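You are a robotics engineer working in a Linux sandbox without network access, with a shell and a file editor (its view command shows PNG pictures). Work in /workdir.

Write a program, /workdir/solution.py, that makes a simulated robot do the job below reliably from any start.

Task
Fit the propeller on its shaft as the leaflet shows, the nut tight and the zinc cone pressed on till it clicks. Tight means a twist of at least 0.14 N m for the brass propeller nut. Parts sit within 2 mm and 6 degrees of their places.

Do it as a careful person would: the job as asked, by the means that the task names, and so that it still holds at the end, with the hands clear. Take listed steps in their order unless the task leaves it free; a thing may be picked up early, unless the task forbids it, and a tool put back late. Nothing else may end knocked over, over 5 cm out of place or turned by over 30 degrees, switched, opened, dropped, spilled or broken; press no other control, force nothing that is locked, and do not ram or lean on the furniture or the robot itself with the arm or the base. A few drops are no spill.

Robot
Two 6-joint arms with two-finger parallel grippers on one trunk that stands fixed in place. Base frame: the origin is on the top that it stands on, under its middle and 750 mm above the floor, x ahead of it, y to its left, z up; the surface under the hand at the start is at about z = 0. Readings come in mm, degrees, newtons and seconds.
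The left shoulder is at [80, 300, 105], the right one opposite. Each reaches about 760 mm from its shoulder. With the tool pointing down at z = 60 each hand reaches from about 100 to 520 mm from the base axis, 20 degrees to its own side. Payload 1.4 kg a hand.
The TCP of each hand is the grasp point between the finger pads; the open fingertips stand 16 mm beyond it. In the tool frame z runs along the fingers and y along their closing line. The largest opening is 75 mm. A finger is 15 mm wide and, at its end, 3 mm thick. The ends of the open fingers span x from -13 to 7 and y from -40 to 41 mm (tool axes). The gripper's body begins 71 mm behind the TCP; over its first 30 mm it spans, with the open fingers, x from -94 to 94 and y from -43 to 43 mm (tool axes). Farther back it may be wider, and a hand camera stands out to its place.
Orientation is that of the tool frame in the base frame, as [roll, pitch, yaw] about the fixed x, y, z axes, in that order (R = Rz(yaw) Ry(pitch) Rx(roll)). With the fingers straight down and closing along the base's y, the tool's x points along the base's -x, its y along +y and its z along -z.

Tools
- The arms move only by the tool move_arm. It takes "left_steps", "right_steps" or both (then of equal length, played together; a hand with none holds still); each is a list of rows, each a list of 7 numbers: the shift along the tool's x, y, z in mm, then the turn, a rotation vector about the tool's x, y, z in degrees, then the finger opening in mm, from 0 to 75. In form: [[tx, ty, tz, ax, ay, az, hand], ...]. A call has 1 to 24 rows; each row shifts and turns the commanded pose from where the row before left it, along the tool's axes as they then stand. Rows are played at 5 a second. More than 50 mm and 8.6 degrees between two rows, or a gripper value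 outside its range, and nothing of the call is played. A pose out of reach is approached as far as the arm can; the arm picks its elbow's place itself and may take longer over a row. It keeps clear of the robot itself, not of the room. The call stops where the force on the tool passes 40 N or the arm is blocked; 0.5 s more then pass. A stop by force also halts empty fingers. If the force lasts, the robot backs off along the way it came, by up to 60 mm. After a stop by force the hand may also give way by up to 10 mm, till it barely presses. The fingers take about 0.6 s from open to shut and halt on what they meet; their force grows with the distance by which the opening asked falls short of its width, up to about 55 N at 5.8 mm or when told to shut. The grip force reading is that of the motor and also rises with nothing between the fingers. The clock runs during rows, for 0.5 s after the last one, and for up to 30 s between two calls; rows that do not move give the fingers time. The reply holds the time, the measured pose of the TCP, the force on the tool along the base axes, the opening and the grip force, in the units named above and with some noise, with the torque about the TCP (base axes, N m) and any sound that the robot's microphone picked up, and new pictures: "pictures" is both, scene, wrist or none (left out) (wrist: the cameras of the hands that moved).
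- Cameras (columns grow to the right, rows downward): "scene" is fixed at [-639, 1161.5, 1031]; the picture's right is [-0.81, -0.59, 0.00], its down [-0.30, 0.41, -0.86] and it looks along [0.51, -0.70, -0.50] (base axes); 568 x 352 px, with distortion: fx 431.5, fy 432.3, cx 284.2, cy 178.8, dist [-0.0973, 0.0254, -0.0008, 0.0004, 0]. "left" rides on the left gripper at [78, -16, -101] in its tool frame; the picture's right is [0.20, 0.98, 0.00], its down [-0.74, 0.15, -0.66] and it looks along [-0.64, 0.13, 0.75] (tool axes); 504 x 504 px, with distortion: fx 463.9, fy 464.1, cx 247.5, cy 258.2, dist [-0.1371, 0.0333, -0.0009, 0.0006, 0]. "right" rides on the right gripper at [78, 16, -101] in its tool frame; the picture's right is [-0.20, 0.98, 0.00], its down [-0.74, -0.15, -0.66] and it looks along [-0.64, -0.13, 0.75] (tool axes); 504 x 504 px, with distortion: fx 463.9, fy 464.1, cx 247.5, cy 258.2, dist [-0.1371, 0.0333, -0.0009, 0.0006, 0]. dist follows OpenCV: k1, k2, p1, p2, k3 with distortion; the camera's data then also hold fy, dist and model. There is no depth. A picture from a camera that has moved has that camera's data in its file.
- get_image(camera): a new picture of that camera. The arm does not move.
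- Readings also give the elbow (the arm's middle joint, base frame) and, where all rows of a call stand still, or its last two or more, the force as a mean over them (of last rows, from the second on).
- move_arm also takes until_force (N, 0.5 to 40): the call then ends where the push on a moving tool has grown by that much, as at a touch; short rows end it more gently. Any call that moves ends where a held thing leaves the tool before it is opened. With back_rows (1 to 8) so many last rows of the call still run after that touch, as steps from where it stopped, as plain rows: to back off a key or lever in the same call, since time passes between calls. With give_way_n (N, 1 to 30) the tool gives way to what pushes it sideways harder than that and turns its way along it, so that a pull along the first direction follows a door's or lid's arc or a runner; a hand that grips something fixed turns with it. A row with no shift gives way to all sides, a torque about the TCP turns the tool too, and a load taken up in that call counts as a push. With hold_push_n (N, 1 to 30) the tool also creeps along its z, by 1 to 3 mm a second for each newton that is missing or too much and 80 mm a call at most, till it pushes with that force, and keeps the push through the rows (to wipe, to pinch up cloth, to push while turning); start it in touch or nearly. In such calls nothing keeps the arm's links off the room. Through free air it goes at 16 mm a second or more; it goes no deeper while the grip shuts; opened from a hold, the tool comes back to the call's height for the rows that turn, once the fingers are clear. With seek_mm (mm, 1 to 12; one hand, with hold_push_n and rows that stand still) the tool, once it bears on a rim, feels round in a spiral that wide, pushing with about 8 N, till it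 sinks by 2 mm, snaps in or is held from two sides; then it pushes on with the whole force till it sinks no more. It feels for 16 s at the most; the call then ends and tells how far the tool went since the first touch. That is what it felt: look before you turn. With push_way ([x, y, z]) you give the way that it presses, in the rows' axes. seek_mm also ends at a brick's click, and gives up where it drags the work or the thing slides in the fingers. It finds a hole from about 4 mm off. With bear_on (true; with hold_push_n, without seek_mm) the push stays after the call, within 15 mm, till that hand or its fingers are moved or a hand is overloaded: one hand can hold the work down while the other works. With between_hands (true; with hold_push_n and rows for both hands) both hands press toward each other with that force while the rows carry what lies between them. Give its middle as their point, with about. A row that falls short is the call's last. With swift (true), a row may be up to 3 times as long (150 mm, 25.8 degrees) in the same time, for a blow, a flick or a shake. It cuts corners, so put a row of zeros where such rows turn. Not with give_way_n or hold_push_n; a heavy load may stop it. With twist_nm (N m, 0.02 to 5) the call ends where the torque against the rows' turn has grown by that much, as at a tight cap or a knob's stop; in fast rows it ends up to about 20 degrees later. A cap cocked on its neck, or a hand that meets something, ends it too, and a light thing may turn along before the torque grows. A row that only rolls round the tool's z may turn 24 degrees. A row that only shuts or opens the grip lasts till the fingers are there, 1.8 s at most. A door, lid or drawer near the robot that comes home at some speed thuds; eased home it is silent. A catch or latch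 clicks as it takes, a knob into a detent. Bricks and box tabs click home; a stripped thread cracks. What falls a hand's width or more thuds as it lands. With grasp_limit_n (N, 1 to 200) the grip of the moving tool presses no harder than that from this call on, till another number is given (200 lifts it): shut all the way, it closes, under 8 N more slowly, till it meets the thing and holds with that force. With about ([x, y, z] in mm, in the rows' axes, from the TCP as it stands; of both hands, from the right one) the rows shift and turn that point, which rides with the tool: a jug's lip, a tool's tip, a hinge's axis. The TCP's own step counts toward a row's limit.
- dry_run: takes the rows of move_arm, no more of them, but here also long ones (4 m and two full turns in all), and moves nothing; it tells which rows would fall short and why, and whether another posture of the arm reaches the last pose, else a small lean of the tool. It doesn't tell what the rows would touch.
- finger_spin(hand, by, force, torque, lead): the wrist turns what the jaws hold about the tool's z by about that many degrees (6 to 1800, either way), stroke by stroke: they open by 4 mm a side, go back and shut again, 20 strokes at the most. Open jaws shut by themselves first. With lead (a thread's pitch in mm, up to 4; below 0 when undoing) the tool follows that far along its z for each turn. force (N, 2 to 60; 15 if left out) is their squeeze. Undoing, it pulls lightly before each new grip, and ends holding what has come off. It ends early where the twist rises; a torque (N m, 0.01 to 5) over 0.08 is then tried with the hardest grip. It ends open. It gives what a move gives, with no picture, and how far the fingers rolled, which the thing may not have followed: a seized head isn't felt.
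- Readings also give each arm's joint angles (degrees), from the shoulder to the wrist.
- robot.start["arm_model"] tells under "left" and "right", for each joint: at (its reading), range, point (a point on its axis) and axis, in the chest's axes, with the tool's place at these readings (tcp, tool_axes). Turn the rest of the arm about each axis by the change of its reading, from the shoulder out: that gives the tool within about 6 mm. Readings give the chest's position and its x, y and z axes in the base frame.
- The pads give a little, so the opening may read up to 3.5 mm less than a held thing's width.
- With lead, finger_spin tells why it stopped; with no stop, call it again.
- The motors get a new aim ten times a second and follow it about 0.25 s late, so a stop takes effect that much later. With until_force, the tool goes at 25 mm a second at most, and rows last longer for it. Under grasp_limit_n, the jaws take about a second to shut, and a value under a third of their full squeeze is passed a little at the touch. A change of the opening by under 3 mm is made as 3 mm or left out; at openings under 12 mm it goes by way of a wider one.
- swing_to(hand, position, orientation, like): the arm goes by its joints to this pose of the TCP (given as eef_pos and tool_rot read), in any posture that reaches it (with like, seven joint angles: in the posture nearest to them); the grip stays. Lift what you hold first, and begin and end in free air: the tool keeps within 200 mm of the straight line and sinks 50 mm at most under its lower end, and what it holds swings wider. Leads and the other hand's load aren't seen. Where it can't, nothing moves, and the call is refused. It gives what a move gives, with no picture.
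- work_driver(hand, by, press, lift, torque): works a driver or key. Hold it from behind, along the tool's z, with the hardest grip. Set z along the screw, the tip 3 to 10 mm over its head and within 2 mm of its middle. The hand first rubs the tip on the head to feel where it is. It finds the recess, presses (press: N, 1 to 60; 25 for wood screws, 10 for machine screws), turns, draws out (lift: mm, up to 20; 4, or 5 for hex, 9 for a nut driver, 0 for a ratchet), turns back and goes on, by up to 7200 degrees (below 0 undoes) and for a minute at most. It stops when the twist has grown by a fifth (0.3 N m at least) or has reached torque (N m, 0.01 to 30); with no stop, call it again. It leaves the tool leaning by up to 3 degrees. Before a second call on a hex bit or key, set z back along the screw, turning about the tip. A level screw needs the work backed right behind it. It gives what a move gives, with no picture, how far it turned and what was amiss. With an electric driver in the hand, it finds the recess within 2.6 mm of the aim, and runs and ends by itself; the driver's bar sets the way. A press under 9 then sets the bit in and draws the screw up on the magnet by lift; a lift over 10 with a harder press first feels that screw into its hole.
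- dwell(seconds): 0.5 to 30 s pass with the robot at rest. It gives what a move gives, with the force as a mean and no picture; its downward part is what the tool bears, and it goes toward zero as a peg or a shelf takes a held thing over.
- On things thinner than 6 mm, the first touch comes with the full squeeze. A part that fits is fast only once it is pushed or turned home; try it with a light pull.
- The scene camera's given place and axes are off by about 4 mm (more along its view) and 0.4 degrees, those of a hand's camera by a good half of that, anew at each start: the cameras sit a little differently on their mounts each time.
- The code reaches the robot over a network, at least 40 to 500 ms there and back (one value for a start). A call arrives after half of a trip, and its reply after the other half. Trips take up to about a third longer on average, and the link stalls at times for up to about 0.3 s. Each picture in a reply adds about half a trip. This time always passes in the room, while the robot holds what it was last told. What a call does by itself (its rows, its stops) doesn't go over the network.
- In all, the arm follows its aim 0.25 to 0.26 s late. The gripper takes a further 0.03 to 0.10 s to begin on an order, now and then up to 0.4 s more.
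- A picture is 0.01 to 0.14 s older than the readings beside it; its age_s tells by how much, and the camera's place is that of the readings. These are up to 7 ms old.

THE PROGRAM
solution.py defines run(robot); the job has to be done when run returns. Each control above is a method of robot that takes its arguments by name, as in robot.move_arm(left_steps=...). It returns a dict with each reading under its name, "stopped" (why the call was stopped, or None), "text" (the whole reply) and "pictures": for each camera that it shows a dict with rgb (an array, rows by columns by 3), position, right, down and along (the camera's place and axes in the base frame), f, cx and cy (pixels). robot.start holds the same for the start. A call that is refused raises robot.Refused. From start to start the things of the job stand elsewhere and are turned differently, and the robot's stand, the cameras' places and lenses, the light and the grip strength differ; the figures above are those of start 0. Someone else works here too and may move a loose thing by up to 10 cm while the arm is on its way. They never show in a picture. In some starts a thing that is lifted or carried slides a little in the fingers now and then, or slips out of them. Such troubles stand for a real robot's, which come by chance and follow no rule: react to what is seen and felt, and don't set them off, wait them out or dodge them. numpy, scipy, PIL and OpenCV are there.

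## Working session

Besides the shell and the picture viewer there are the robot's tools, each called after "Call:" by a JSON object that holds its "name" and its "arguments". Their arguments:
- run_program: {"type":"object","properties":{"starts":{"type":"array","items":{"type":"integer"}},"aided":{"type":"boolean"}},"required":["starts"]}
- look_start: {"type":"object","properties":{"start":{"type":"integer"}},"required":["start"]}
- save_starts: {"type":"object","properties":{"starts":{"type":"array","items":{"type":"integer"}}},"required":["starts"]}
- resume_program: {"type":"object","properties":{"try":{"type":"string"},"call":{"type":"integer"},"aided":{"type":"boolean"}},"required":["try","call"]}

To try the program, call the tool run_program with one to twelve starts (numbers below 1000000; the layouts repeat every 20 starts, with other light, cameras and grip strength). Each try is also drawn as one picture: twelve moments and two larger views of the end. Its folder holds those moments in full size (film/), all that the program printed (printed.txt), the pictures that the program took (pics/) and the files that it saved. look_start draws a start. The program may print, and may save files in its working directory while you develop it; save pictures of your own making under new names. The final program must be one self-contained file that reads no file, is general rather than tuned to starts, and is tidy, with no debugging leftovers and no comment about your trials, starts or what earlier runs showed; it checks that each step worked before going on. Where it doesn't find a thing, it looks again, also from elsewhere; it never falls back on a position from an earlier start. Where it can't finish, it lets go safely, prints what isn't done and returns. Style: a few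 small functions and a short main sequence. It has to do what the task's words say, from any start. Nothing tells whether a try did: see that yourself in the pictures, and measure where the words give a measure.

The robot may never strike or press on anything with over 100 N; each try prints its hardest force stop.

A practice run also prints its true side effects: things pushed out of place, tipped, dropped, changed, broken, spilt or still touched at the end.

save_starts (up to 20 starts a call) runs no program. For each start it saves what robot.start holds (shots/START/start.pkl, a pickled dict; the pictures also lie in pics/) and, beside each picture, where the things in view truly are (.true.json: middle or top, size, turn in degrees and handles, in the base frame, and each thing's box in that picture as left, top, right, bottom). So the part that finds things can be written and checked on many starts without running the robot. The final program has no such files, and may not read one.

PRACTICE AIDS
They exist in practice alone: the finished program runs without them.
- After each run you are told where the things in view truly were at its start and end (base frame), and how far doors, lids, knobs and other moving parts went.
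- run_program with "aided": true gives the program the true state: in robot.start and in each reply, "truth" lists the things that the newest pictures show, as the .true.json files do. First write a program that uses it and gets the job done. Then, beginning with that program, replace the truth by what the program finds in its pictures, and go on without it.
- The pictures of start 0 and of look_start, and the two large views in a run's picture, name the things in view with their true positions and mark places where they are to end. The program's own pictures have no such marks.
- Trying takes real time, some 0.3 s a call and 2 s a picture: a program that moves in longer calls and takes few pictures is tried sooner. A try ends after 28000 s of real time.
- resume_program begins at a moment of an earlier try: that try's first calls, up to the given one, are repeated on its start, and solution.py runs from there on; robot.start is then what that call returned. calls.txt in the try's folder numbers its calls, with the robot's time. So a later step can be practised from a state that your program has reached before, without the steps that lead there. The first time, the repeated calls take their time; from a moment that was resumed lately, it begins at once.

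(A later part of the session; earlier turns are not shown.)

Call:
{"name": "run_program", "arguments": {"starts": [3,6,15,17,19], "aided": true}}

```text
start 3: the program ran to its end; ended at 818 s after 409 calls; force stops 0; side effects: none; picture: runs/023_start3/film.png
truly, at the start (base frame, mm): propeller shaft stand middle [305.0, 35.0, 80.0], turned 16.0 degrees; brass thrust washer middle [219.0, -136.0, 14.0], turned -154.0 degrees; white propeller middle [319.0, 266.0, 37.0], turned -90.0 degrees; orange drive sleeve middle [496.0, -231.0, 16.0], turned -88.0 degrees; steel spacer middle [364.0, -152.0, 13.0], turned -158.0 degrees; dark lock washer middle [285.0, -155.0, 18.0], turned -90.0 degrees; brass propeller nut middle [402.0, -355.0, 11.0], turned 87.0 degrees; zinc nose cone middle [339.0, -227.0, 25.0], turned 172.0 degrees; propeller board middle [315.0, 275.0, 11.0], turned -90.0 degrees; hardware board middle [315.0, -225.0, 11.0], turned -90.0 degrees; propeller leaflet middle [576.0, 12.0, 133.0], turned -89.0 degrees; used spark plug middle [260.0, -645.0, 45.0], turned -180.0 degrees; used spark plug middle [224.0, -645.0, 45.0], turned -180.0 degrees; spark plug block middle [224.0, -645.0, 15.0], turned -180.0 degrees
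truly, at the end (base frame, mm): propeller shaft stand middle [305.0, 36.0, 80.0], turned 16.0 degrees; white propeller middle [295.0, 35.0, 87.0], turned -145.0 degrees; orange drive sleeve middle [305.0, 35.0, 98.0], turned -55.0 degrees; steel spacer middle [305.0, 36.0, 128.0], turned -136.0 degrees; dark lock washer middle [305.0, 35.0, 133.0], turned -69.0 degrees; brass propeller nut middle [305.0, 36.0, 141.0], turned 173.0 degrees; zinc nose cone middle [305.0, 36.0, 164.0], turned -150.0 degrees; propeller board middle [314.0, 275.0, 11.0], turned -90.0 degrees; hardware board middle [315.0, -225.0, 11.0], turned -90.0 degrees; used spark plug middle [260.0, -645.0, 45.0], turned -180.0 degrees; used spark plug middle [224.0, -645.0, 45.0], turned -180.0 degrees; spark plug block middle [224.0, -645.0, 15.0], turned -180.0 degrees
truly, parts that move: plug tester hood turns from 0 (shut) to 100 (open) degrees: -0 at the start, -0 to -0 on the way, -0 at the end
thrust washer: the thrust washer is not where it was

start 6: the program ran to its end; ended at 714 s after 343 calls; force stops 0; side effects: none; picture: runs/023_start6/film.png
truly, at the start (base frame, mm): propeller shaft stand middle [168.0, 109.0, 80.0], turned 173.0 degrees; white propeller middle [269.0, 366.0, 37.0], turned -90.0 degrees; orange drive sleeve middle [394.0, 24.0, 16.0], turned 54.0 degrees; steel spacer middle [287.0, -65.0, 13.0], turned -4.0 degrees; dark lock washer middle [235.0, -55.0, 18.0], turned -90.0 degrees; brass propeller nut middle [145.0, -94.0, 15.0], turned 81.0 degrees; zinc nose cone middle [329.0, -243.0, 25.0], turned 98.0 degrees; propeller board middle [265.0, 375.0, 11.0], turned -90.0 degrees; propeller leaflet middle [535.0, 125.0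, 133.0], turned -90.0 degrees; hardware board middle [265.0, -125.0, 11.0], turned -90.0 degrees; spark plug tester middle [395.0, -650.0, 68.0], turned -90.0 degrees
truly, at the end (base frame, mm): propeller shaft stand middle [168.0, 109.0, 80.0], turned 173.0 degrees; white propeller middle [158.0, 114.0, 87.0], turned -169.0 degrees; orange drive sleeve middle [289.0, 361.0, 27.0], turned 126.0 degrees; dark lock washer middle [235.0, -55.0, 18.0], turned -90.0 degrees; brass propeller nut middle [145.0, -94.0, 15.0], turned 81.0 degrees; zinc nose cone middle [329.0, -243.0, 25.0], turned 98.0 degrees; propeller board middle [264.0, 375.0, 11.0], turned -90.0 degrees; spark plug block middle [174.0, -545.0, 15.0], turned -180.0 degrees; hardware board middle [265.0, -125.0, 11.0], turned -90.0 degrees; spark plug tester test key middle [334.0, -672.0, 50.0], slid to -0.0 (shut 0.0, open 2.0); spark plug tester middle [395.0, -650.0, 68.0], turned -90.0 degrees; propeller leaflet middle [535.0, 125.0, 133.0], turned -90.0 degrees
truly, parts that move: plug tester hood turns from 0 (shut) to 100 (open) degrees: -0 at the start, -0 to -0 on the way, -0 at the end; spark plug tester test key slides from 0 (shut) to 2 (open) mm: -0 at the start, -0 to -0 on the way, -0 at the end
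sleeve: the sleeve was not gripped
sleeve: the sleeve was not gripped
sleeve: the sleeve was not gripped
sleeve: the sleeve was not gripped
sleeve: the sleeve is not where it was
sleeve: the sleeve was not gripped
sleeve: the sleeve was not gripped
sleeve: the sleeve was not gripped
sleeve: the sleeve was not gripped
sleeve: the sleeve was not gripped
Stopped: the sleeve could not be fitted. Not fitted: sleeve, spacer, lock washer, nut, cone.

start 15: the program ran to its end; ended at 769 s after 477 calls; force stops 0; side effects: none; picture: runs/023_start15/film.png
truly, at the start (base frame, mm): propeller shaft stand middle [178.0, 13.0, 80.0], turned 5.0 degrees; brass thrust washer middle [386.0, -114.0, 14.0], turned -117.0 degrees; white propeller middle [269.0, 266.0, 37.0], turned -90.0 degrees; orange drive sleeve middle [156.0, -185.0, 36.0], turned 61.0 degrees; steel spacer middle [373.0, -239.0, 13.0], turned 131.0 degrees; dark lock washer middle [235.0, -155.0, 18.0], turned -90.0 degrees; brass propeller nut middle [297.0, -327.0, 15.0], turned -106.0 degrees; zinc nose cone middle [296.0, -260.0, 25.0], turned 82.0 degrees; propeller board middle [265.0, 275.0, 11.0], turned -90.0 degrees; hardware board middle [265.0, -225.0, 11.0], turned -90.0 degrees; propeller leaflet middle [531.0, -6.0, 133.0], turned -89.0 degrees; used spark plug middle [210.0, -645.0, 45.0], turned -180.0 degrees; used spark plug middle [174.0, -645.0, 45.0], turned -180.0 degrees; spark plug block middle [174.0, -645.0, 15.0], turned -180.0 degrees
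truly, at the end (base frame, mm): propeller shaft stand middle [178.0, 13.0, 80.0], turned 5.0 degrees; white propeller middle [168.0, 15.0, 87.0], turned -158.0 degrees; orange drive sleeve middle [177.0, 13.0, 97.0], turned 112.0 degrees; steel spacer middle [178.0, 13.0, 128.0], turned -166.0 degrees; dark lock washer middle [178.0, 12.0, 133.0], turned -63.0 degrees; brass propeller nut middle [178.0, 13.0, 140.0], turned 61.0 degrees; zinc nose cone middle [178.0, 13.0, 164.0], turned 138.0 degrees; propeller board middle [265.0, 275.0, 11.0], turned -90.0 degrees; hardware board middle [265.0, -225.0, 11.0], turned -90.0 degrees; used spark plug middle [210.0, -645.0, 45.0], turned -180.0 degrees; used spark plug middle [174.0, -645.0, 45.0], turned -180.0 degrees; spark plug block middle [174.0, -645.0, 15.0], turned -180.0 degrees; plug tester hood middle [418.0, -750.0, 127.0], turned to -0.0 degrees (shut 0.0, open 100.0); spark plug tester test key middle [334.0, -772.0, 50.0], slid to -0.0 (shut 0.0, open 2.0); spark plug tester middle [395.0, -750.0, 68.0], turned -90.0 degrees
truly, parts that move: plug tester hood turns from 0 (shut) to 100 (open) degrees: -0 at the start, -0 to -0 on the way, -0 at the end; spark plug tester test key slides from 0 (shut) to 2 (open) mm: -0 at the start, -0 to -0 on the way, -0 at the end

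start 17: the program ran to its end; ended at 1535 s after 949 calls; force stops 0; side effects: none; picture: runs/023_start17/film.png
truly, at the start (base frame, mm): propeller shaft stand middle [168.0, -78.0, 80.0], turned -91.0 degrees; brass thrust washer middle [398.0, -358.0, 13.0], turned 89.0 degrees; white propeller middle [269.0, 166.0, 37.0], turned -90.0 degrees; orange drive sleeve middle [269.0, -415.0, 36.0], turned 63.0 degrees; steel spacer middle [386.0, -169.0, 4.0], turned -27.0 degrees; dark lock washer middle [235.0, -255.0, 18.0], turned -90.0 degrees; brass propeller nut middle [266.0, -337.0, 15.0], turned -105.0 degrees; zinc nose cone middle [151.0, -266.0, 25.0], turned -168.0 degrees; hardware board middle [265.0, -325.0, 11.0], turned -90.0 degrees; propeller board middle [265.0, 175.0, 11.0], turned -90.0 degrees; propeller leaflet middle [535.0, -75.0, 133.0], turned -90.0 degrees
truly, at the end (base frame, mm): propeller shaft stand middle [168.0, -78.0, 80.0], turned -91.0 degrees; white propeller middle [157.0, -79.0, 87.0], turned -141.0 degrees; orange drive sleeve middle [168.0, -78.0, 97.0], turned 128.0 degrees; steel spacer middle [168.0, -78.0, 128.0], turned 10.0 degrees; dark lock washer middle [168.0, -77.0, 133.0], turned -23.0 degrees; brass propeller nut middle [168.0, -78.0, 140.0], turned 106.0 degrees; zinc nose cone middle [151.0, -266.0, 25.0], turned -168.0 degrees; hardware board middle [265.0, -325.0, 11.0], turned -90.0 degrees; propeller board middle [265.0, 175.0, 11.0], turned -90.0 degrees; propeller leaflet middle [535.0, -75.0, 133.0], turned -90.0 degrees
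truly, parts that move: trolling motor tiller turns from -35 (shut) to 35 (open) degrees: -35 at the start, -35 to -35 on the way, -35 at the end; plug tester hood turns from 0 (shut) to 100 (open) degrees: -0 at the start, -0 to -0 on the way, -0 at the end
cone: the cone was not found
cone: the cone was not found
cone: the cone was not found
cone: the cone was not found
cone: the cone was not found
cone: the cone was not found
cone: the cone was not found
cone: the cone was not found
cone: the cone was not found
cone: the cone was not found
Stopped: the cone could not be fitted. Not fitted: cone.

start 19: the program ran to its end; ended at 806 s after 467 calls; force stops 0; side effects: none; picture: runs/023_start19/film.png
truly, at the start (base frame, mm): propeller shaft stand middle [195.0, -51.0, 80.0], turned -168.0 degrees; brass thrust washer middle [292.0, -237.0, 14.0], turned -75.0 degrees; white propeller middle [321.0, 234.0, 37.0], turned -3.0 degrees; orange drive sleeve middle [146.0, -214.0, 36.0], turned -92.0 degrees; steel spacer middle [383.0, -225.0, 13.0], turned -24.0 degrees; dark lock washer middle [235.0, -255.0, 18.0], turned -90.0 degrees; brass propeller nut middle [298.0, -378.0, 15.0], turned 2.0 degrees; zinc nose cone middle [374.0, -304.0, 25.0], turned -55.0 degrees; hardware board middle [265.0, -325.0, 11.0], turned -90.0 degrees; propeller board middle [265.0, 175.0, 11.0], turned -90.0 degrees; propeller leaflet middle [535.0, -75.0, 133.0], turned -90.0 degrees
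truly, at the end (base frame, mm): propeller shaft stand middle [195.0, -51.0, 80.0], turned -168.0 degrees; white propeller middle [194.0, -62.0, 87.0], turned -60.0 degrees; orange drive sleeve middle [195.0, -51.0, 97.0], turned -61.0 degrees; steel spacer middle [195.0, -50.0, 128.0], turned 19.0 degrees; dark lock washer middle [195.0, -50.0, 133.0], turned -18.0 degrees; brass propeller nut middle [195.0, -51.0, 140.0], turned 170.0 degrees; zinc nose cone middle [195.0, -51.0, 164.0], turned 3.0 degrees; hardware board middle [265.0, -324.0, 11.0], turned -90.0 degrees; propeller board middle [265.0, 175.0, 11.0], turned -90.0 degrees; used spark plug middle [210.0, -745.0, 45.0], turned -180.0 degrees; used spark plug middle [174.0, -745.0, 45.0], turned -180.0 degrees; spark plug block middle [174.0, -745.0, 15.0], turned -180.0 degrees; propeller leaflet middle [535.0, -75.0, 133.0], turned -90.0 degrees
```

```bash
cd /workdir && ls && ls runs | tail -20 && wc -l src/*.py && cat dev/l.sh dev/lg.sh
```

```text
__pycache__
build.sh
dev
final.sh
pics
runs
shots
solution.py
src
start0
014_start2
015_start2
016_start2
017_start2
018_start2
019_start2
020_start14
020_start2
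021_start14
021_start2
021_start9
022_start10
022_start12
022_start5
022_start9
023_start15
023_start17
023_start19
023_start3
023_start6
  180 src/a_geom.py
  212 src/b_view.py
  141 src/c_arm.py
   86 src/d_plan.py
   69 src/e_find.py
  118 src/f_parts.py
  156 src/g_bench.py
  200 src/h_take.py
  231 src/i_fit.py
   53 src/j_job.py
 1446 total
#!/bin/bash
# usage: l.sh run from-pattern [width]
R=$1; [ "$R" = - ] && R=$(ls /workdir/runs | tail -1)
sed -n "/$2/,\$p" /workdir/runs/$R/log.txt | grep -v '^  #[^|]*g [0-9.]*  *$' | sed "s/  */ /g; s/ d\[.* g [0-9.]* / /; s/the force on the tool changed by as much as was asked; the commanded pose now lies on the row.s line, as far along as the tool got/FORCE/; s/ {.*//; s/stopped in row/STOP/; s/ (\(right\|left\) hand)//" | cut -c1-${3:-200}
#!/bin/bash
# usage: lg.sh run from [calls]
if [ -n "$3" ]; then sed -n "/$2/,\$p" /workdir/runs/$1/log.txt | grep -v "'pictures'" | sed 's/ -> / /; s/{} //; s/  */ /g; s/stopped in row/STOP/; s/ (.* hand): the force on the tool/ F/' | cut -c1-${4:-170}
else sed -n "/$2/,\$p" /workdir/runs/$1/log.txt | grep -v '^  #[^|]*g [0-9.]*  *$' | sed 's/  */ /g; s/ d\[.*stopped in row/ STOP/; s/ (.* hand): the force on the tool/ F/' | cut -c1-150; fi
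```

```bash
cd /workdir && cat src/a_geom.py src/b_view.py src/c_arm.py
```

```text
"""Fits the propeller: washer, propeller, sleeve, spacer, lock washer, nut and cone, in that order.

Lengths are in mm, angles in degrees; a pose is a 4 x 4 matrix in the base frame.
"""
from functools import cached_property
from itertools import product

import cv2
import numpy as np
from numpy.linalg import inv, norm
from scipy.optimize import least_squares
from scipy.spatial.transform import Rotation

RANDOM = np.random.default_rng(1)


class Trouble(Exception):
    """A step did not work."""


# ---------------------------------------------------------------- poses

def pose(shift=(0, 0, 0), turn=(0, 0, 0)):
    """Pose (or array of poses) from a shift and a rotation vector."""
    shift, turn = np.broadcast_arrays(np.asarray(shift, float), np.asarray(turn, float))
    T = np.zeros(shift.shape[:-1] + (4, 4))
    R = Rotation.from_rotvec(np.radians(turn).reshape(-1, 3)).as_matrix()
    T[..., :3, :3] = R.reshape(T.shape[:-2] + (3, 3))
    T[..., :3, 3], T[..., 3, 3] = shift, 1
    return T


def spin(axis, angle):
    return pose(turn=np.multiply.outer(angle, np.eye(3)["xyz".index(axis)]))


def up(height):
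    return pose(np.multiply.outer(height, [0, 0, 1]))


def parts_of(T):
    """Shift and rotation vector of a pose, as six numbers."""
    turn = Rotation.from_matrix(T[..., :3, :3].reshape(-1, 3, 3)).as_rotvec(degrees=True)
    return np.concatenate([T[..., :3, 3], turn.reshape(T.shape[:-2] + (3,))], -1)


def apply(T, points):
    return np.asarray(points, float) @ np.swapaxes(T[..., :3, :3], -1, -2) + T[..., None, :3, 3]


def unit(v):
    return v / (norm(v, axis=-1, keepdims=True) + 1e-12)


def tilt_of(T):
    return np.degrees(np.arccos(np.clip(T[..., 2, 2], -1, 1)))


def yaw_of(T):
    """The turn about z, going by the y axis."""
    return np.degrees(np.arctan2(-T[..., 0, 1], T[..., 1, 1]))


def grid(*axes):
    return np.stack(np.meshgrid(*axes, indexing="ij"), -1).reshape(-1, len(axes)).astype(float)


def along(corners, step):
    """Points about `step` apart on a broken line, and the line's direction at each."""
    corners = np.asarray(corners, float)
    legs = np.diff(corners, axis=0)
    ends = np.r_[0, np.cumsum(norm(legs, axis=1))]
    count = max(1, round(ends[-1] / step))
    s = (np.arange(count) + .5) * ends[-1] / count
    leg = np.searchsorted(ends, s) - 1
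    return corners[leg] + unit(legs)[leg] * (s - ends[leg])[:, None], unit(legs)[leg]


# ---------------------------------------------------------------- shapes

class Body:
    """A round or many-sided solid (or hole) about z, given by (height, radius) pairs and placed by `at`."""

    def __init__(self, profile, sides=0, hole=False, at=np.eye(4), longer=0, step=1.5, drawn=True):
        profile = np.array(profile, float)
        self.z, self.r = profile.T
        self.sides, self.hole, self.at, self.longer, self.step, self.drawn = sides, hole, at, longer, step, drawn
        self.back = None if np.allclose(at, np.eye(4)) else inv(at)
        self.wall, self.wall_way = along(profile, .2)
        sharp = np.r_[True, np.abs(np.diff(np.arctan2(np.diff(self.r), np.diff(self.z)))) > .45, True]
        lines = [self.loop(z, r) for z, r in profile[sharp] if r > 2]
        if sides:
            lines += list(np.stack([self.loop(z, r)[1:] for z, r in profile], 1))
        self.creases = [along(line, step) for line in lines]

    def moved(self, T, drawn=True):
        return Body(np.c_[self.z, self.r], self.sides, self.hole, T @ self.at, self.longer, self.step, self.drawn and drawn)

    def loop(self, z, r):
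        count = self.sides or 72
        a = (np.arange(count + 1) + .5) * 2 * np.pi / count
        r = r / np.cos(np.pi / count)
        return apply(self.at, np.c_[r * np.cos(a), r * np.sin(a) + self.longer * np.sign(np.sin(a)), 0 * a + z])

    def surface(self, step, inset=0):
        return np.vstack([along(self.loop(z, max(r - inset, .1)), step)[0]
                          for z, r in self.wall[np.linspace(0, len(self.wall) - 1, 2 + int(len(self.wall) / 5 / step), dtype=int)]])

    def gap(self, points):
        """About how far the points lie outside; below zero inside."""
        points = points if self.back is None else apply(self.back, points)
        x, y, z = np.abs(points[..., 0]), np.abs(points[..., 1]), points[..., 2]
        if self.sides == 4:
            r = np.maximum(x, y - self.longer)
        else:
            r = np.maximum(x, .5 * x + .866 * y) if self.sides else np.sqrt(x * x + y * y)
        return np.maximum(r - np.interp(z, self.z, self.r), np.maximum(self.z[0] - z, z - self.z[-1]))

    def edges(self, eye):
        """Points and directions of the creases and of the outline as seen from `eye`."""
        if self.sides or self.hole:
            return self.creases
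        (z, r), (dz, dr), e = self.wall.T, self.wall_way.T, apply(inv(self.at), [eye])[0]
        c = (r + dr / dz * (e[2] - z)) / np.hypot(e[0], e[1])
        z, r, dz, dr, c = (v[np.abs(c) < 1] for v in (z, r, dz, dr, c))
        found = list(self.creases)
        for side in (1, -1):
            a = np.arctan2(e[1], e[0]) + side * np.arccos(c)
            points = np.c_[r * np.cos(a), r * np.sin(a), z]
            ways = unit(np.cross(np.c_[dz * np.cos(a), dz * np.sin(a), -dr], e - points))
            length = np.cumsum(norm(np.diff(points, axis=0, prepend=points[:1]), axis=1))
            kept = np.diff(np.round(length / self.step), prepend=0) > 0
            found.append((apply(self.at, points[kept]), ways[kept] @ self.at[:3, :3].T))
        return found


def gap_to(model, points):
    gap = np.inf
    for body in model:
        gap = np.maximum(gap, -body.gap(points)) if body.hole else np.minimum(gap, body.gap(points))
    return gap


def outline(model, eye):
    """The edges of a model that can be seen from `eye`, a point in the model's frame."""
    points, ways = (np.vstack(v) for v in zip(*[edge for body in model if body.drawn for edge in body.edges(eye)]))
    sight = points[:, None] + unit(eye - points)[:, None] * np.geomspace(.7, np.ptp(points), 36)[:, None]
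    seen = gap_to(model, sight).min(1) > -.2
    return points[seen], ways[seen]


def rod(radius, low, high, sides=0, **options):
    return Body([(low, radius), (high, radius)], sides, **options)


def disc(radius, low, high):
    """A disc whose rims are a little rounded."""
    return Body([(low + .2, radius - .3), (low + 1.1, radius), (high - 1.1, radius), (high - .2, radius - .3)])


def ring(outer, height, inner, chamfer):
    bore = [(0, inner + chamfer), (chamfer, inner), (height - chamfer, inner), (height, inner + chamfer)]
    return [disc(outer, 0, height), Body(bore, hole=True)]


SHAFT = Body([(47.6, 8), (124, 8), (126.2, 5.9), (158.6, 5.9), (160, 4.8)])
STAND = [rod(80, 0, 12.1, 4, longer=-10, step=4), Body([(12.1, 40.7), (18.1, 40.7), (21.9, 33.3), (43.4, 28.6)], step=2.5),
         rod(12.4, 43.4, 47.6), SHAFT,
         *[rod(8.8, 12.1, 13.2, at=pose(at), step=3) for at in grid([-63.2, 63.2], [-53, 53], [0])]]
BOARD = [rod(130, 0, 9, 4, longer=-10, step=4)]
PEGS = [rod(radius, 9, height, at=pose([x, y, 0])) for x, y, radius, height in
        ((70, 70, 6, 17), (70, -70, 6, 17), (-30, 70, 10, 22))]
LEAFLET = [rod(141, -3, 0, 4, longer=69, step=6, at=pose([-48, 0, 132.5], [0, -70, 0]))]
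DOME = np.sin(np.radians(np.arange(0, 90, 1.5)))
CONE = [Body([(0, 16.15), *zip(10 + 22.3 * DOME, 16.15 * (1 - DOME ** 2) ** .65)]), Body([(0, 7.5), (1.3, 6.2), (18, 6.2)], hole=True)]
NUT = [rod(12.72, 0, 12, 6), rod(6.2, 0, 12, hole=True)]
SLEEVE = [Body([(0, 9.4), (3, 11.6), (44.5, 11.6)], 4), disc(20, 44.2, 53.1), rod(9.1, 0, 2, 4, hole=True),
          Body([(0, 8.4), (52, 8.4), (53.1, 9.5)], hole=True)]
PROPELLER = [rod(27.6, 10, 56), rod(12.4, 10, 56, 4, hole=True),
             *[rod(38, -1, 1, at=spin("z", a) @ pose([60, 0, 24], [24, 11, 0]), drawn=False) for a in (37, 157, 277)]]


# ---------------------------------------------------------------- pictures

# Sections of a finger in the tool frame: z, least x, greatest x, inner and outer y beyond half the opening.
FINGER = np.array([[16, -4.9, 6, 0, 2.76], [2.6, -17, 6, 0, 5.16], [-10.9, -29.5, 6, .86, 7.57],
                   [-19.5, -37.2, 6, 1.38, 11], [-47, -62, 6, 3.1, 22.6], [-60, -72, 6, 3.5, 24]])
MOUNTS = {1: pose([78, -16, -100], [-34.35, -27.96, 74.7]), -1: pose([78, 16, -100], [-29.53, -36.25, 96.82])}
BLIND_ROW = 430
# Colours as log(red / green) and log(blue / green).
COLOURS = {"table": [(-.21, .05)], "wood": [(.195, -.37), (.1, -.29), (.27, -.52)],
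           "blue": [(-.22, .19), (-.38, .28), (-.11, .16)], "grey": [(-.06, .02), (.02, -.08)],
           "brass": [(.24, -.75), (.07, -.55), (.4, -1.3)], "orange": [(.5, -.38), (.72, -.7), (.85, -1.2)]}


def chroma(rgb):
    logs = np.log(cv2.GaussianBlur(rgb, (0, 0), 1).astype(np.float32) + 6)
    return logs[..., [0, 2]] - logs[..., 1:2]


def colour_cast(rgb):
    """How far a camera's colours are off, going by the table and the boards."""
    offsets = np.vstack([chroma(rgb)[:300:3, ::3].reshape(-1, 2) - COLOURS[name][0] for name in ("table", "wood")])
    casts = grid(*2 * [np.arange(-.15, .151, .01)])
    return max(casts, key=lambda cast: np.exp(-((offsets - cast) ** 2).sum(1) / .03 ** 2).sum())


def finger_corners(opening):
    """Corners by finger, section and corner."""
    z, far, near, inner, outer = FINGER.T
    corners = np.stack([np.c_[x, y + opening / 2, z] for x, y in
                        ((far, inner), (near, inner), (near, outer), (far, outer))], 1)
    return np.stack([corners, corners * [1, -1, 1]])


def finger_edges(opening, step, sections=len(FINGER)):
    lines = []
    for finger in finger_corners(opening)[:, :sections]:
        lines += [*np.swapaxes(finger, 0, 1), finger[0, [0, 1, 2, 3, 0]]]
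    return [np.vstack(v) for v in zip(*[along(line, step) for line in lines])]


class View:
    """A picture from a hand's camera."""

    def __init__(self, picture, arm=None):
        self.rgb, self.arm = picture["rgb"], arm
        self.K = np.array([[picture["f"], 0, picture["cx"]], [0, picture["fy"], picture["cy"]], [0, 0, 1]])
        self.dist = np.array(picture["dist"], float)
        smooth = cv2.GaussianBlur(np.sqrt(self.rgb.astype(np.float32) + 8) * 16, (0, 0), .8)
        self.slopes = [cv2.Sobel(smooth, -1, dx, 1 - dx, scale=1 / 8) for dx in (1, 0)]
        self.free = np.zeros(self.rgb.shape[:2], np.uint8)
        self.free[3:BLIND_ROW, 3:-3] = 1
        self.camera = np.eye(4)
        if arm:
            self.q = arm.now()
            self.place()
            hue = chroma(self.rgb) - arm.cast.astype(np.float32)
            self.colours = np.argmin([np.min([(hue[..., 0] - r) ** 2 + (hue[..., 1] - b) ** 2 for r, b in shades], 0)
                                      for shades in COLOURS.values()], 0).astype(np.uint8)
            fingers = self.finger_mask(float(arm.read("gripper_width")), arm.hand(self.q))
            self.free &= 1 - cv2.dilate(fingers, np.ones((7, 7)))

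    def place(self):
        """Takes up the arm's latest calibration."""
        self.camera = inv(self.arm.hand(self.q) @ self.arm.mount)
        return self.camera

    def mask(self, colour):
        return (self.colours == list(COLOURS).index(colour)).astype(np.float32)

    def eye(self):
        return inv(self.camera)[:3, 3]

    def pixel(self, points):
        p = apply(self.camera, points)
        depth = np.maximum(p[..., 2], 1)
        x, y = p[..., 0] / depth, p[..., 1] / depth
        k1, k2, p1, p2, _ = self.dist
        r2 = np.minimum(x * x + y * y, 1.5)
        scale = 1 + r2 * (k1 + r2 * k2) + 2 * (p1 * y + p2 * x)
        return np.stack([x * scale + p2 * r2, y * scale + p1 * r2], -1) * np.diag(self.K)[:2] + self.K[:2, 2]

    def ray(self, pixels):
        xy = cv2.undistortPoints(np.array(pixels, float).reshape(-1, 1, 2), self.K, self.dist)[:, 0]
        return unit(np.c_[xy, np.ones(len(xy))] @ self.camera[:3, :3])

    def on_level(self, pixels, height):
        rays = self.ray(pixels)
        return self.eye() + rays * (height - self.eye()[2]) / np.minimum(rays[:, 2:], -.01)

    def at(self, image, pixels):
        """Values of an image at pixels; zero where the view is blocked."""
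        column, row = np.moveaxis(np.clip(np.round(pixels), 0, len(image) - 1).astype(int), -1, 0)
        return image[row, column] * self.free[row, column]

    def hull(self, points):
        return cv2.fillConvexPoly(np.zeros_like(self.free), cv2.convexHull(np.int32(self.pixel(points))), 1)

    def hide(self, points):
        """Leaves out what lies behind these points."""
        self.free &= 1 - cv2.dilate(self.hull(points), np.ones((5, 5)))

    def finger_mask(self, opening, hand):
        mask = np.zeros_like(self.free)
        for finger in finger_corners(opening):
            for section in range(len(finger) - 1):
                cuts = np.linspace(finger[section], finger[section + 1], 4)
                for k in range(3):
                    pixels = self.pixel(apply(hand, cuts[k:k + 2].reshape(-1, 3)))
                    cv2.fillConvexPoly(mask, cv2.convexHull(np.int32(pixels * 16)), 1, 8, 4)
        return mask

    def edge(self, pixels, normals):
        """Contrast across the given normals."""
        where = pixels.astype(np.float32)
        gx, gy = (cv2.remap(g, where, None, cv2.INTER_CUBIC) for g in self.slopes)
        nx, ny = normals[..., :1], normals[..., 1:]
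        contrast = norm(gx * nx + gy * ny, axis=-1) - norm(gx * ny - gy * nx, axis=-1)
        return np.maximum(contrast, 0) * self.at(self.free, pixels)

    @cached_property
    def contrasts(self):
        """How clear an edge there is at or beside each pixel, for eight directions."""
        (gx, gy), angles = self.slopes, np.arange(8) * np.pi / 8
        across = np.array([norm(gx * np.float32(np.cos(a)) + gy * np.float32(np.sin(a)), axis=-1) for a in angles])
        across = np.maximum(across - np.roll(across, 4, 0), 0) * self.free
        return np.array([cv2.dilate(np.uint8(255 * g / (g + 6)), np.ones((2, 2))) for g in across])

    def trace(self, T, points, ways):
        """Pixels of edge points, and the edges' normals in the picture."""
        pixels = self.pixel(apply(T, points))
        way = unit(self.pixel(apply(T, points + .2 * ways)) - pixels)
        return pixels, way[:, ::-1] * [-1, 1]

    def nearest_edges(self, pixels, normals, reach):
        """Distance along each normal to a nearby edge in the picture, and how clear that edge is."""
        offsets = np.arange(-reach - .5, reach + .6, .5)
        g = self.edge(pixels[:, None] + offsets[:, None] * normals[:, None], normals[:, None])
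        mid = g[:, 1:-1]
        merit = (mid >= g[:, :-2]) * (mid > g[:, 2:]) * mid / (mid + 6) * np.exp(-(offsets[1:-1] / reach) ** 2)
        i, j = np.arange(len(g)), merit.argmax(1)
        a, b, c = g[i, j], g[i, j + 1], g[i, j + 2]
        distance = offsets[j + 1] + np.clip(.25 * (a - c) / np.minimum(a - 2 * b + c, -1e-6), -.5, .5)
        return distance, (merit[i, j] > 0) * b * b / (b * b + 16)

    def outline(self, model, T):
        points, ways = outline(model, apply(inv(T), [self.eye()])[0])
        free = self.at(self.free, self.pixel(apply(T, points))) > 0
        return points[free], ways[free]


def pull(view, edges, T, reach):
    """For each edge point: how it moves across its edge with the pose, how far off it lies, and how clear that is."""
    pixels, normals = view.trace(T, *edges)
    moved = view.pixel(apply(T, edges[0] + .05 * np.eye(3)[:, None]))
    slope = ((moved - pixels) * normals).sum(-1).T / .05
    return np.c_[slope, np.radians(np.cross(edges[0], slope))], *view.nearest_edges(pixels, normals, reach)


def align(edges, T, prior, sigma, reaches, axes=np.eye(4)):
    """Draws edges, given by view, onto those of the pictures.

    `sigma` is how far they may leave `prior`, along and about `axes`.
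    Gives the pose, the share of the edges that match, and the information matrix.
    """
    scaled = np.kron(np.eye(2), axes[:3, :3].T @ T[:3, :3]) / np.array(sigma, float)[:, None]
    weight = scaled.T @ scaled
    views = [view for view in edges if len(edges[view][0]) >= 12]
    if not views:
        return T, 0., weight
    for reach in reaches:
        J, distance, clear = map(np.concatenate, zip(*[pull(view, edges[view], T, reach) for view in views]))
        back, step = parts_of(inv(T) @ prior), np.zeros(6)
        for scale in (1, .5, .25, .2):
            w = clear / (1 + ((distance - J @ step) / max(.5, reach * scale)) ** 2) ** 2
            info = J.T @ (J * w[:, None]) + weight
            step = np.linalg.solve(info, J.T @ (w * distance) + weight @ back)
        T = T @ pose(step[:3], step[3:])
    return T, float(np.mean(clear * np.exp(-(distance - J @ step) ** 2))), info


def fit(views, model, T, sigma, reaches=((6, 4, 3), (3, 2, 2)), axes=np.eye(4)):
    prior = T
    for stage in reaches:
        T, score, info = align({view: view.outline(model, T) for view in views}, T, prior, sigma, stage, axes)
    return T, score, info


def snap(view, model, T, radius):
    """Shifts a model across the picture, by up to `radius` mm, to where its edges match best."""
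    pixels, normals = view.trace(T, *view.outline(model, T))
    if len(pixels) < 12:
        return T, 0.
    middle, distance = pixels.mean(0), norm(T[:3, 3] - view.eye())
    shifts = grid(*2 * [np.arange(-10, 11) * radius * view.K[0, 0] / distance / 10])
    column, row = np.clip(np.round(pixels + shifts[:, None]), 0, len(view.rgb) - 1).astype(int).T
    way = np.round(np.arctan2(normals[:, 1], normals[:, 0]) * 8 / np.pi).astype(int) % 8
    scores = view.contrasts[way[:, None], row, column].sum(0) / len(pixels) / 255
    rays = view.ray([middle, middle + shifts[scores.argmax()]])
    return pose(distance * (rays[1] - rays[0])) @ T, scores.max()


def find_mount(picture, sign):
    """The camera's pose on the hand, from where the open fingers show."""
    view, hand = View(picture), inv(MOUNTS[sign])
    points, ways = finger_edges(OPEN, 1.2, sections=4)
    for reaches in ((16, 12, 8), (5, 3, 2, 2)):
        mask, (pixels, normals) = view.finger_mask(OPEN, hand), view.trace(hand, points, ways)
        rim = view.at(mask, pixels + 1.5 * normals) != view.at(mask, pixels - 1.5 * normals)
        hand = align({view: (points[rim], ways[rim])}, hand, inv(MOUNTS[sign]), (4, 4, 4, .2, .2, .2), reaches)[0]
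    return inv(hand)


# ---------------------------------------------------------------- the arms

UPPER_ARM, FOREARM, WRIST = 264, 252.2, 74
SHOULDER, ELBOW_BEND = (20, 105), 13.75
WRIST_TO_TCP = pose([44, 0, 166.3])
TCP_TO_PADS = pose([2.7, 0, -3.8])
LOWEST, HIGHEST = np.array([[-140, -80, 25, -85, -80, -113], [140, 112, 168, 85, 80, 113]])
JOINT_SPREAD = np.array([1.7, .8, .8, 1.7, 1.7, 2.2])
OPEN, PINCH = 75, np.array([.5, 0, 12])


def tool(place, yaw=0, pitch=0):
    """A hand at `place`, its fingers raised by `pitch` from straight down toward the direction `yaw`."""
    return pose(place) @ spin("z", yaw) @ spin("y", 180 - np.asarray(pitch))


def joints_of(T, base):
    """Joint angles for poses of the TCP; NaN where the arm is too short."""
    wrist = (T @ inv(WRIST_TO_TCP))[..., :3, 3] - base
    swing = np.arctan2(wrist[..., 1], wrist[..., 0])
    R = spin("z", -np.degrees(swing)) @ T
    slope = np.arctan2(R[..., 0, 2], R[..., 2, 2]) % (2 * np.pi)
    out = np.hypot(wrist[..., 0], wrist[..., 1]) - SHOULDER[0] - WRIST * np.sin(slope)
    high = wrist[..., 2] - SHOULDER[1] - WRIST * np.cos(slope)
    cos = (out ** 2 + high ** 2 - UPPER_ARM ** 2 - FOREARM ** 2) / (2 * UPPER_ARM * FOREARM)
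    bend = np.arccos(np.where(np.abs(cos) <= 1, cos, np.nan))
    lean = np.arctan2(out, high) - np.arctan2(FOREARM * np.sin(bend), UPPER_ARM + FOREARM * np.cos(bend))
    bend = bend + np.radians(ELBOW_BEND)
    side, roll = -np.arcsin(np.clip(R[..., 1, 2], -1, 1)), np.arctan2(R[..., 1, 0], R[..., 1, 1])
    return np.degrees(np.stack([swing, lean, bend, slope - lean - bend, side, roll], -1))


def links_of(q, base):
    """Frames of the elbow, the forearm's end and the TCP for joint angles."""
    q = np.moveaxis(q, -1, 0)
    shoulder = pose(base) @ spin("z", q[0]) @ pose([SHOULDER[0], 0, SHOULDER[1]])
    elbow = shoulder @ spin("y", q[1]) @ up(UPPER_ARM)
    end = elbow @ spin("y", q[2] - ELBOW_BEND) @ up(FOREARM)
    wrist = end @ spin("y", q[3] + ELBOW_BEND) @ up(WRIST)
    return elbow, end, wrist @ spin("x", q[4]) @ spin("z", q[5]) @ WRIST_TO_TCP


def rows_through(poses, opening):
    return [[*map(float, row), float(opening)] for row in parts_of(inv(poses[:-1]) @ poses[1:])]


class Arm:
    """One arm. Its poses are those of the real fingers: the readings, corrected by the joints' offsets."""

    def __init__(self, robot, side):
        self.robot, self.side, self.reply = robot, side, robot.start
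        self.sign = 1 if side == "left" else -1
        self.base = np.array([60, 300 * self.sign, 0.])
        self.offsets, self.opening, self.heard = np.zeros(6), OPEN, ""
        self.mount = find_mount(robot.start["pictures"][side], self.sign)
        self.cast = colour_cast(robot.start["pictures"][side]["rgb"])

    def read(self, name):
        return np.array(self.reply[f"{self.side}_{name}"], float)

    def reading(self):
        turn = Rotation.from_euler("xyz", self.read("tool_rot"), degrees=True)
        return pose(self.read("eef_pos"), turn.as_rotvec(degrees=True))

    def joints(self, T):
        return joints_of(T @ inv(TCP_TO_PADS), self.base) - self.offsets

    def hand(self, q):
        return links_of(q + self.offsets, self.base)[2] @ TCP_TO_PADS

    def now(self):
        return joints_of(self.reading(), self.base)

    def pose(self):
        return self.hand(self.now())

    def spare(self, T):
        """Degrees left to the nearest joint limit; below zero out of reach."""
        q = self.joints(T)
        return np.nan_to_num(np.minimum(q - LOWEST, HIGHEST - q).min(-1), nan=-99)

    def bearing(self, point):
        return np.degrees(np.arctan2(*(point - self.base)[1::-1]))

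    def holding(self):
        return self.opening == 0 and self.read("gripper_width") > 10

    def play(self, rows, **options):
        """Plays rows. False if they end at a force or twist that was asked for; any other stop is trouble."""
        for first in range(0, len(rows), 24):
            self.reply = self.robot.move_arm(**{self.side + "_steps": rows[first:first + 24]}, **options)
            self.heard += self.reply.get("heard") or ""
            if self.reply["stopped"]:
                if "asked" not in self.reply["stopped"]:
                    raise Trouble(self.reply["stopped"])
                return False
        return True

    def follow(self, path, speed=35, **options):
        """Moves along joint angles, `speed` mm a row at most."""
        path = np.vstack([self.now(), path])
        if np.isnan(path).any():
            raise Trouble("a move is out of reach")
        steps = parts_of(inv(self.hand(path[:-1])) @ self.hand(path[1:]))
        length = np.r_[0, np.cumsum(np.maximum(norm(steps[:, :3], axis=1) / speed, norm(steps[:, 3:], axis=1) / 7))]
        at = np.linspace(0, length[-1], int(length[-1]) + 2)
        path = np.stack([np.interp(at, length, q) for q in path.T], 1)
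        return self.play(rows_through(links_of(path, self.base)[2], self.opening), **options)

    def slide(self, T, speed=20, **options):
        """Moves the fingers in a straight line."""
        here = self.pose()
        way = parts_of(inv(here) @ T) * np.linspace(0, 1, 9)[1:, None]
        return self.follow(self.joints(here @ pose(way[:, :3], way[:, 3:])), speed, **options)

    def sink(self, depth, speed, force):
        """Goes straight down, or until the push has grown by `force`."""
        return self.slide(up(-depth) @ self.pose(), speed, until_force=force)

    def approach(self, T):
        """Comes down to a pose exactly. Each try ends the same way, so that the joints' friction acts alike."""
        goal = self.joints(T)
        back = self.joints(up(4) @ T) - goal
        back += np.sign(back) * np.maximum([.3, 0, 0, .8, .8, .8] - np.abs(back), 0)
        self.slide(up(4) @ T)
        for _ in range(4):
            path = np.array([self.now(), goal + back, goal + back, goal + back / 2, goal])
            self.play(rows_through(links_of(path, self.base)[2], self.opening))
            if norm(apply(self.pose(), [PINCH]) - apply(T, [PINCH])) < .4:
                return

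    def fingers(self, opening):
        self.opening = opening
        self.play([[0, 0, 0, 0, 0, 0, float(opening)]])
        return float(self.read("gripper_width"))

    def look(self):
        self.play([[0, 0, 0, 0, 0, 0, float(self.opening)]], pictures="wrist")
        return View(self.reply["pictures"][self.side], self)
```

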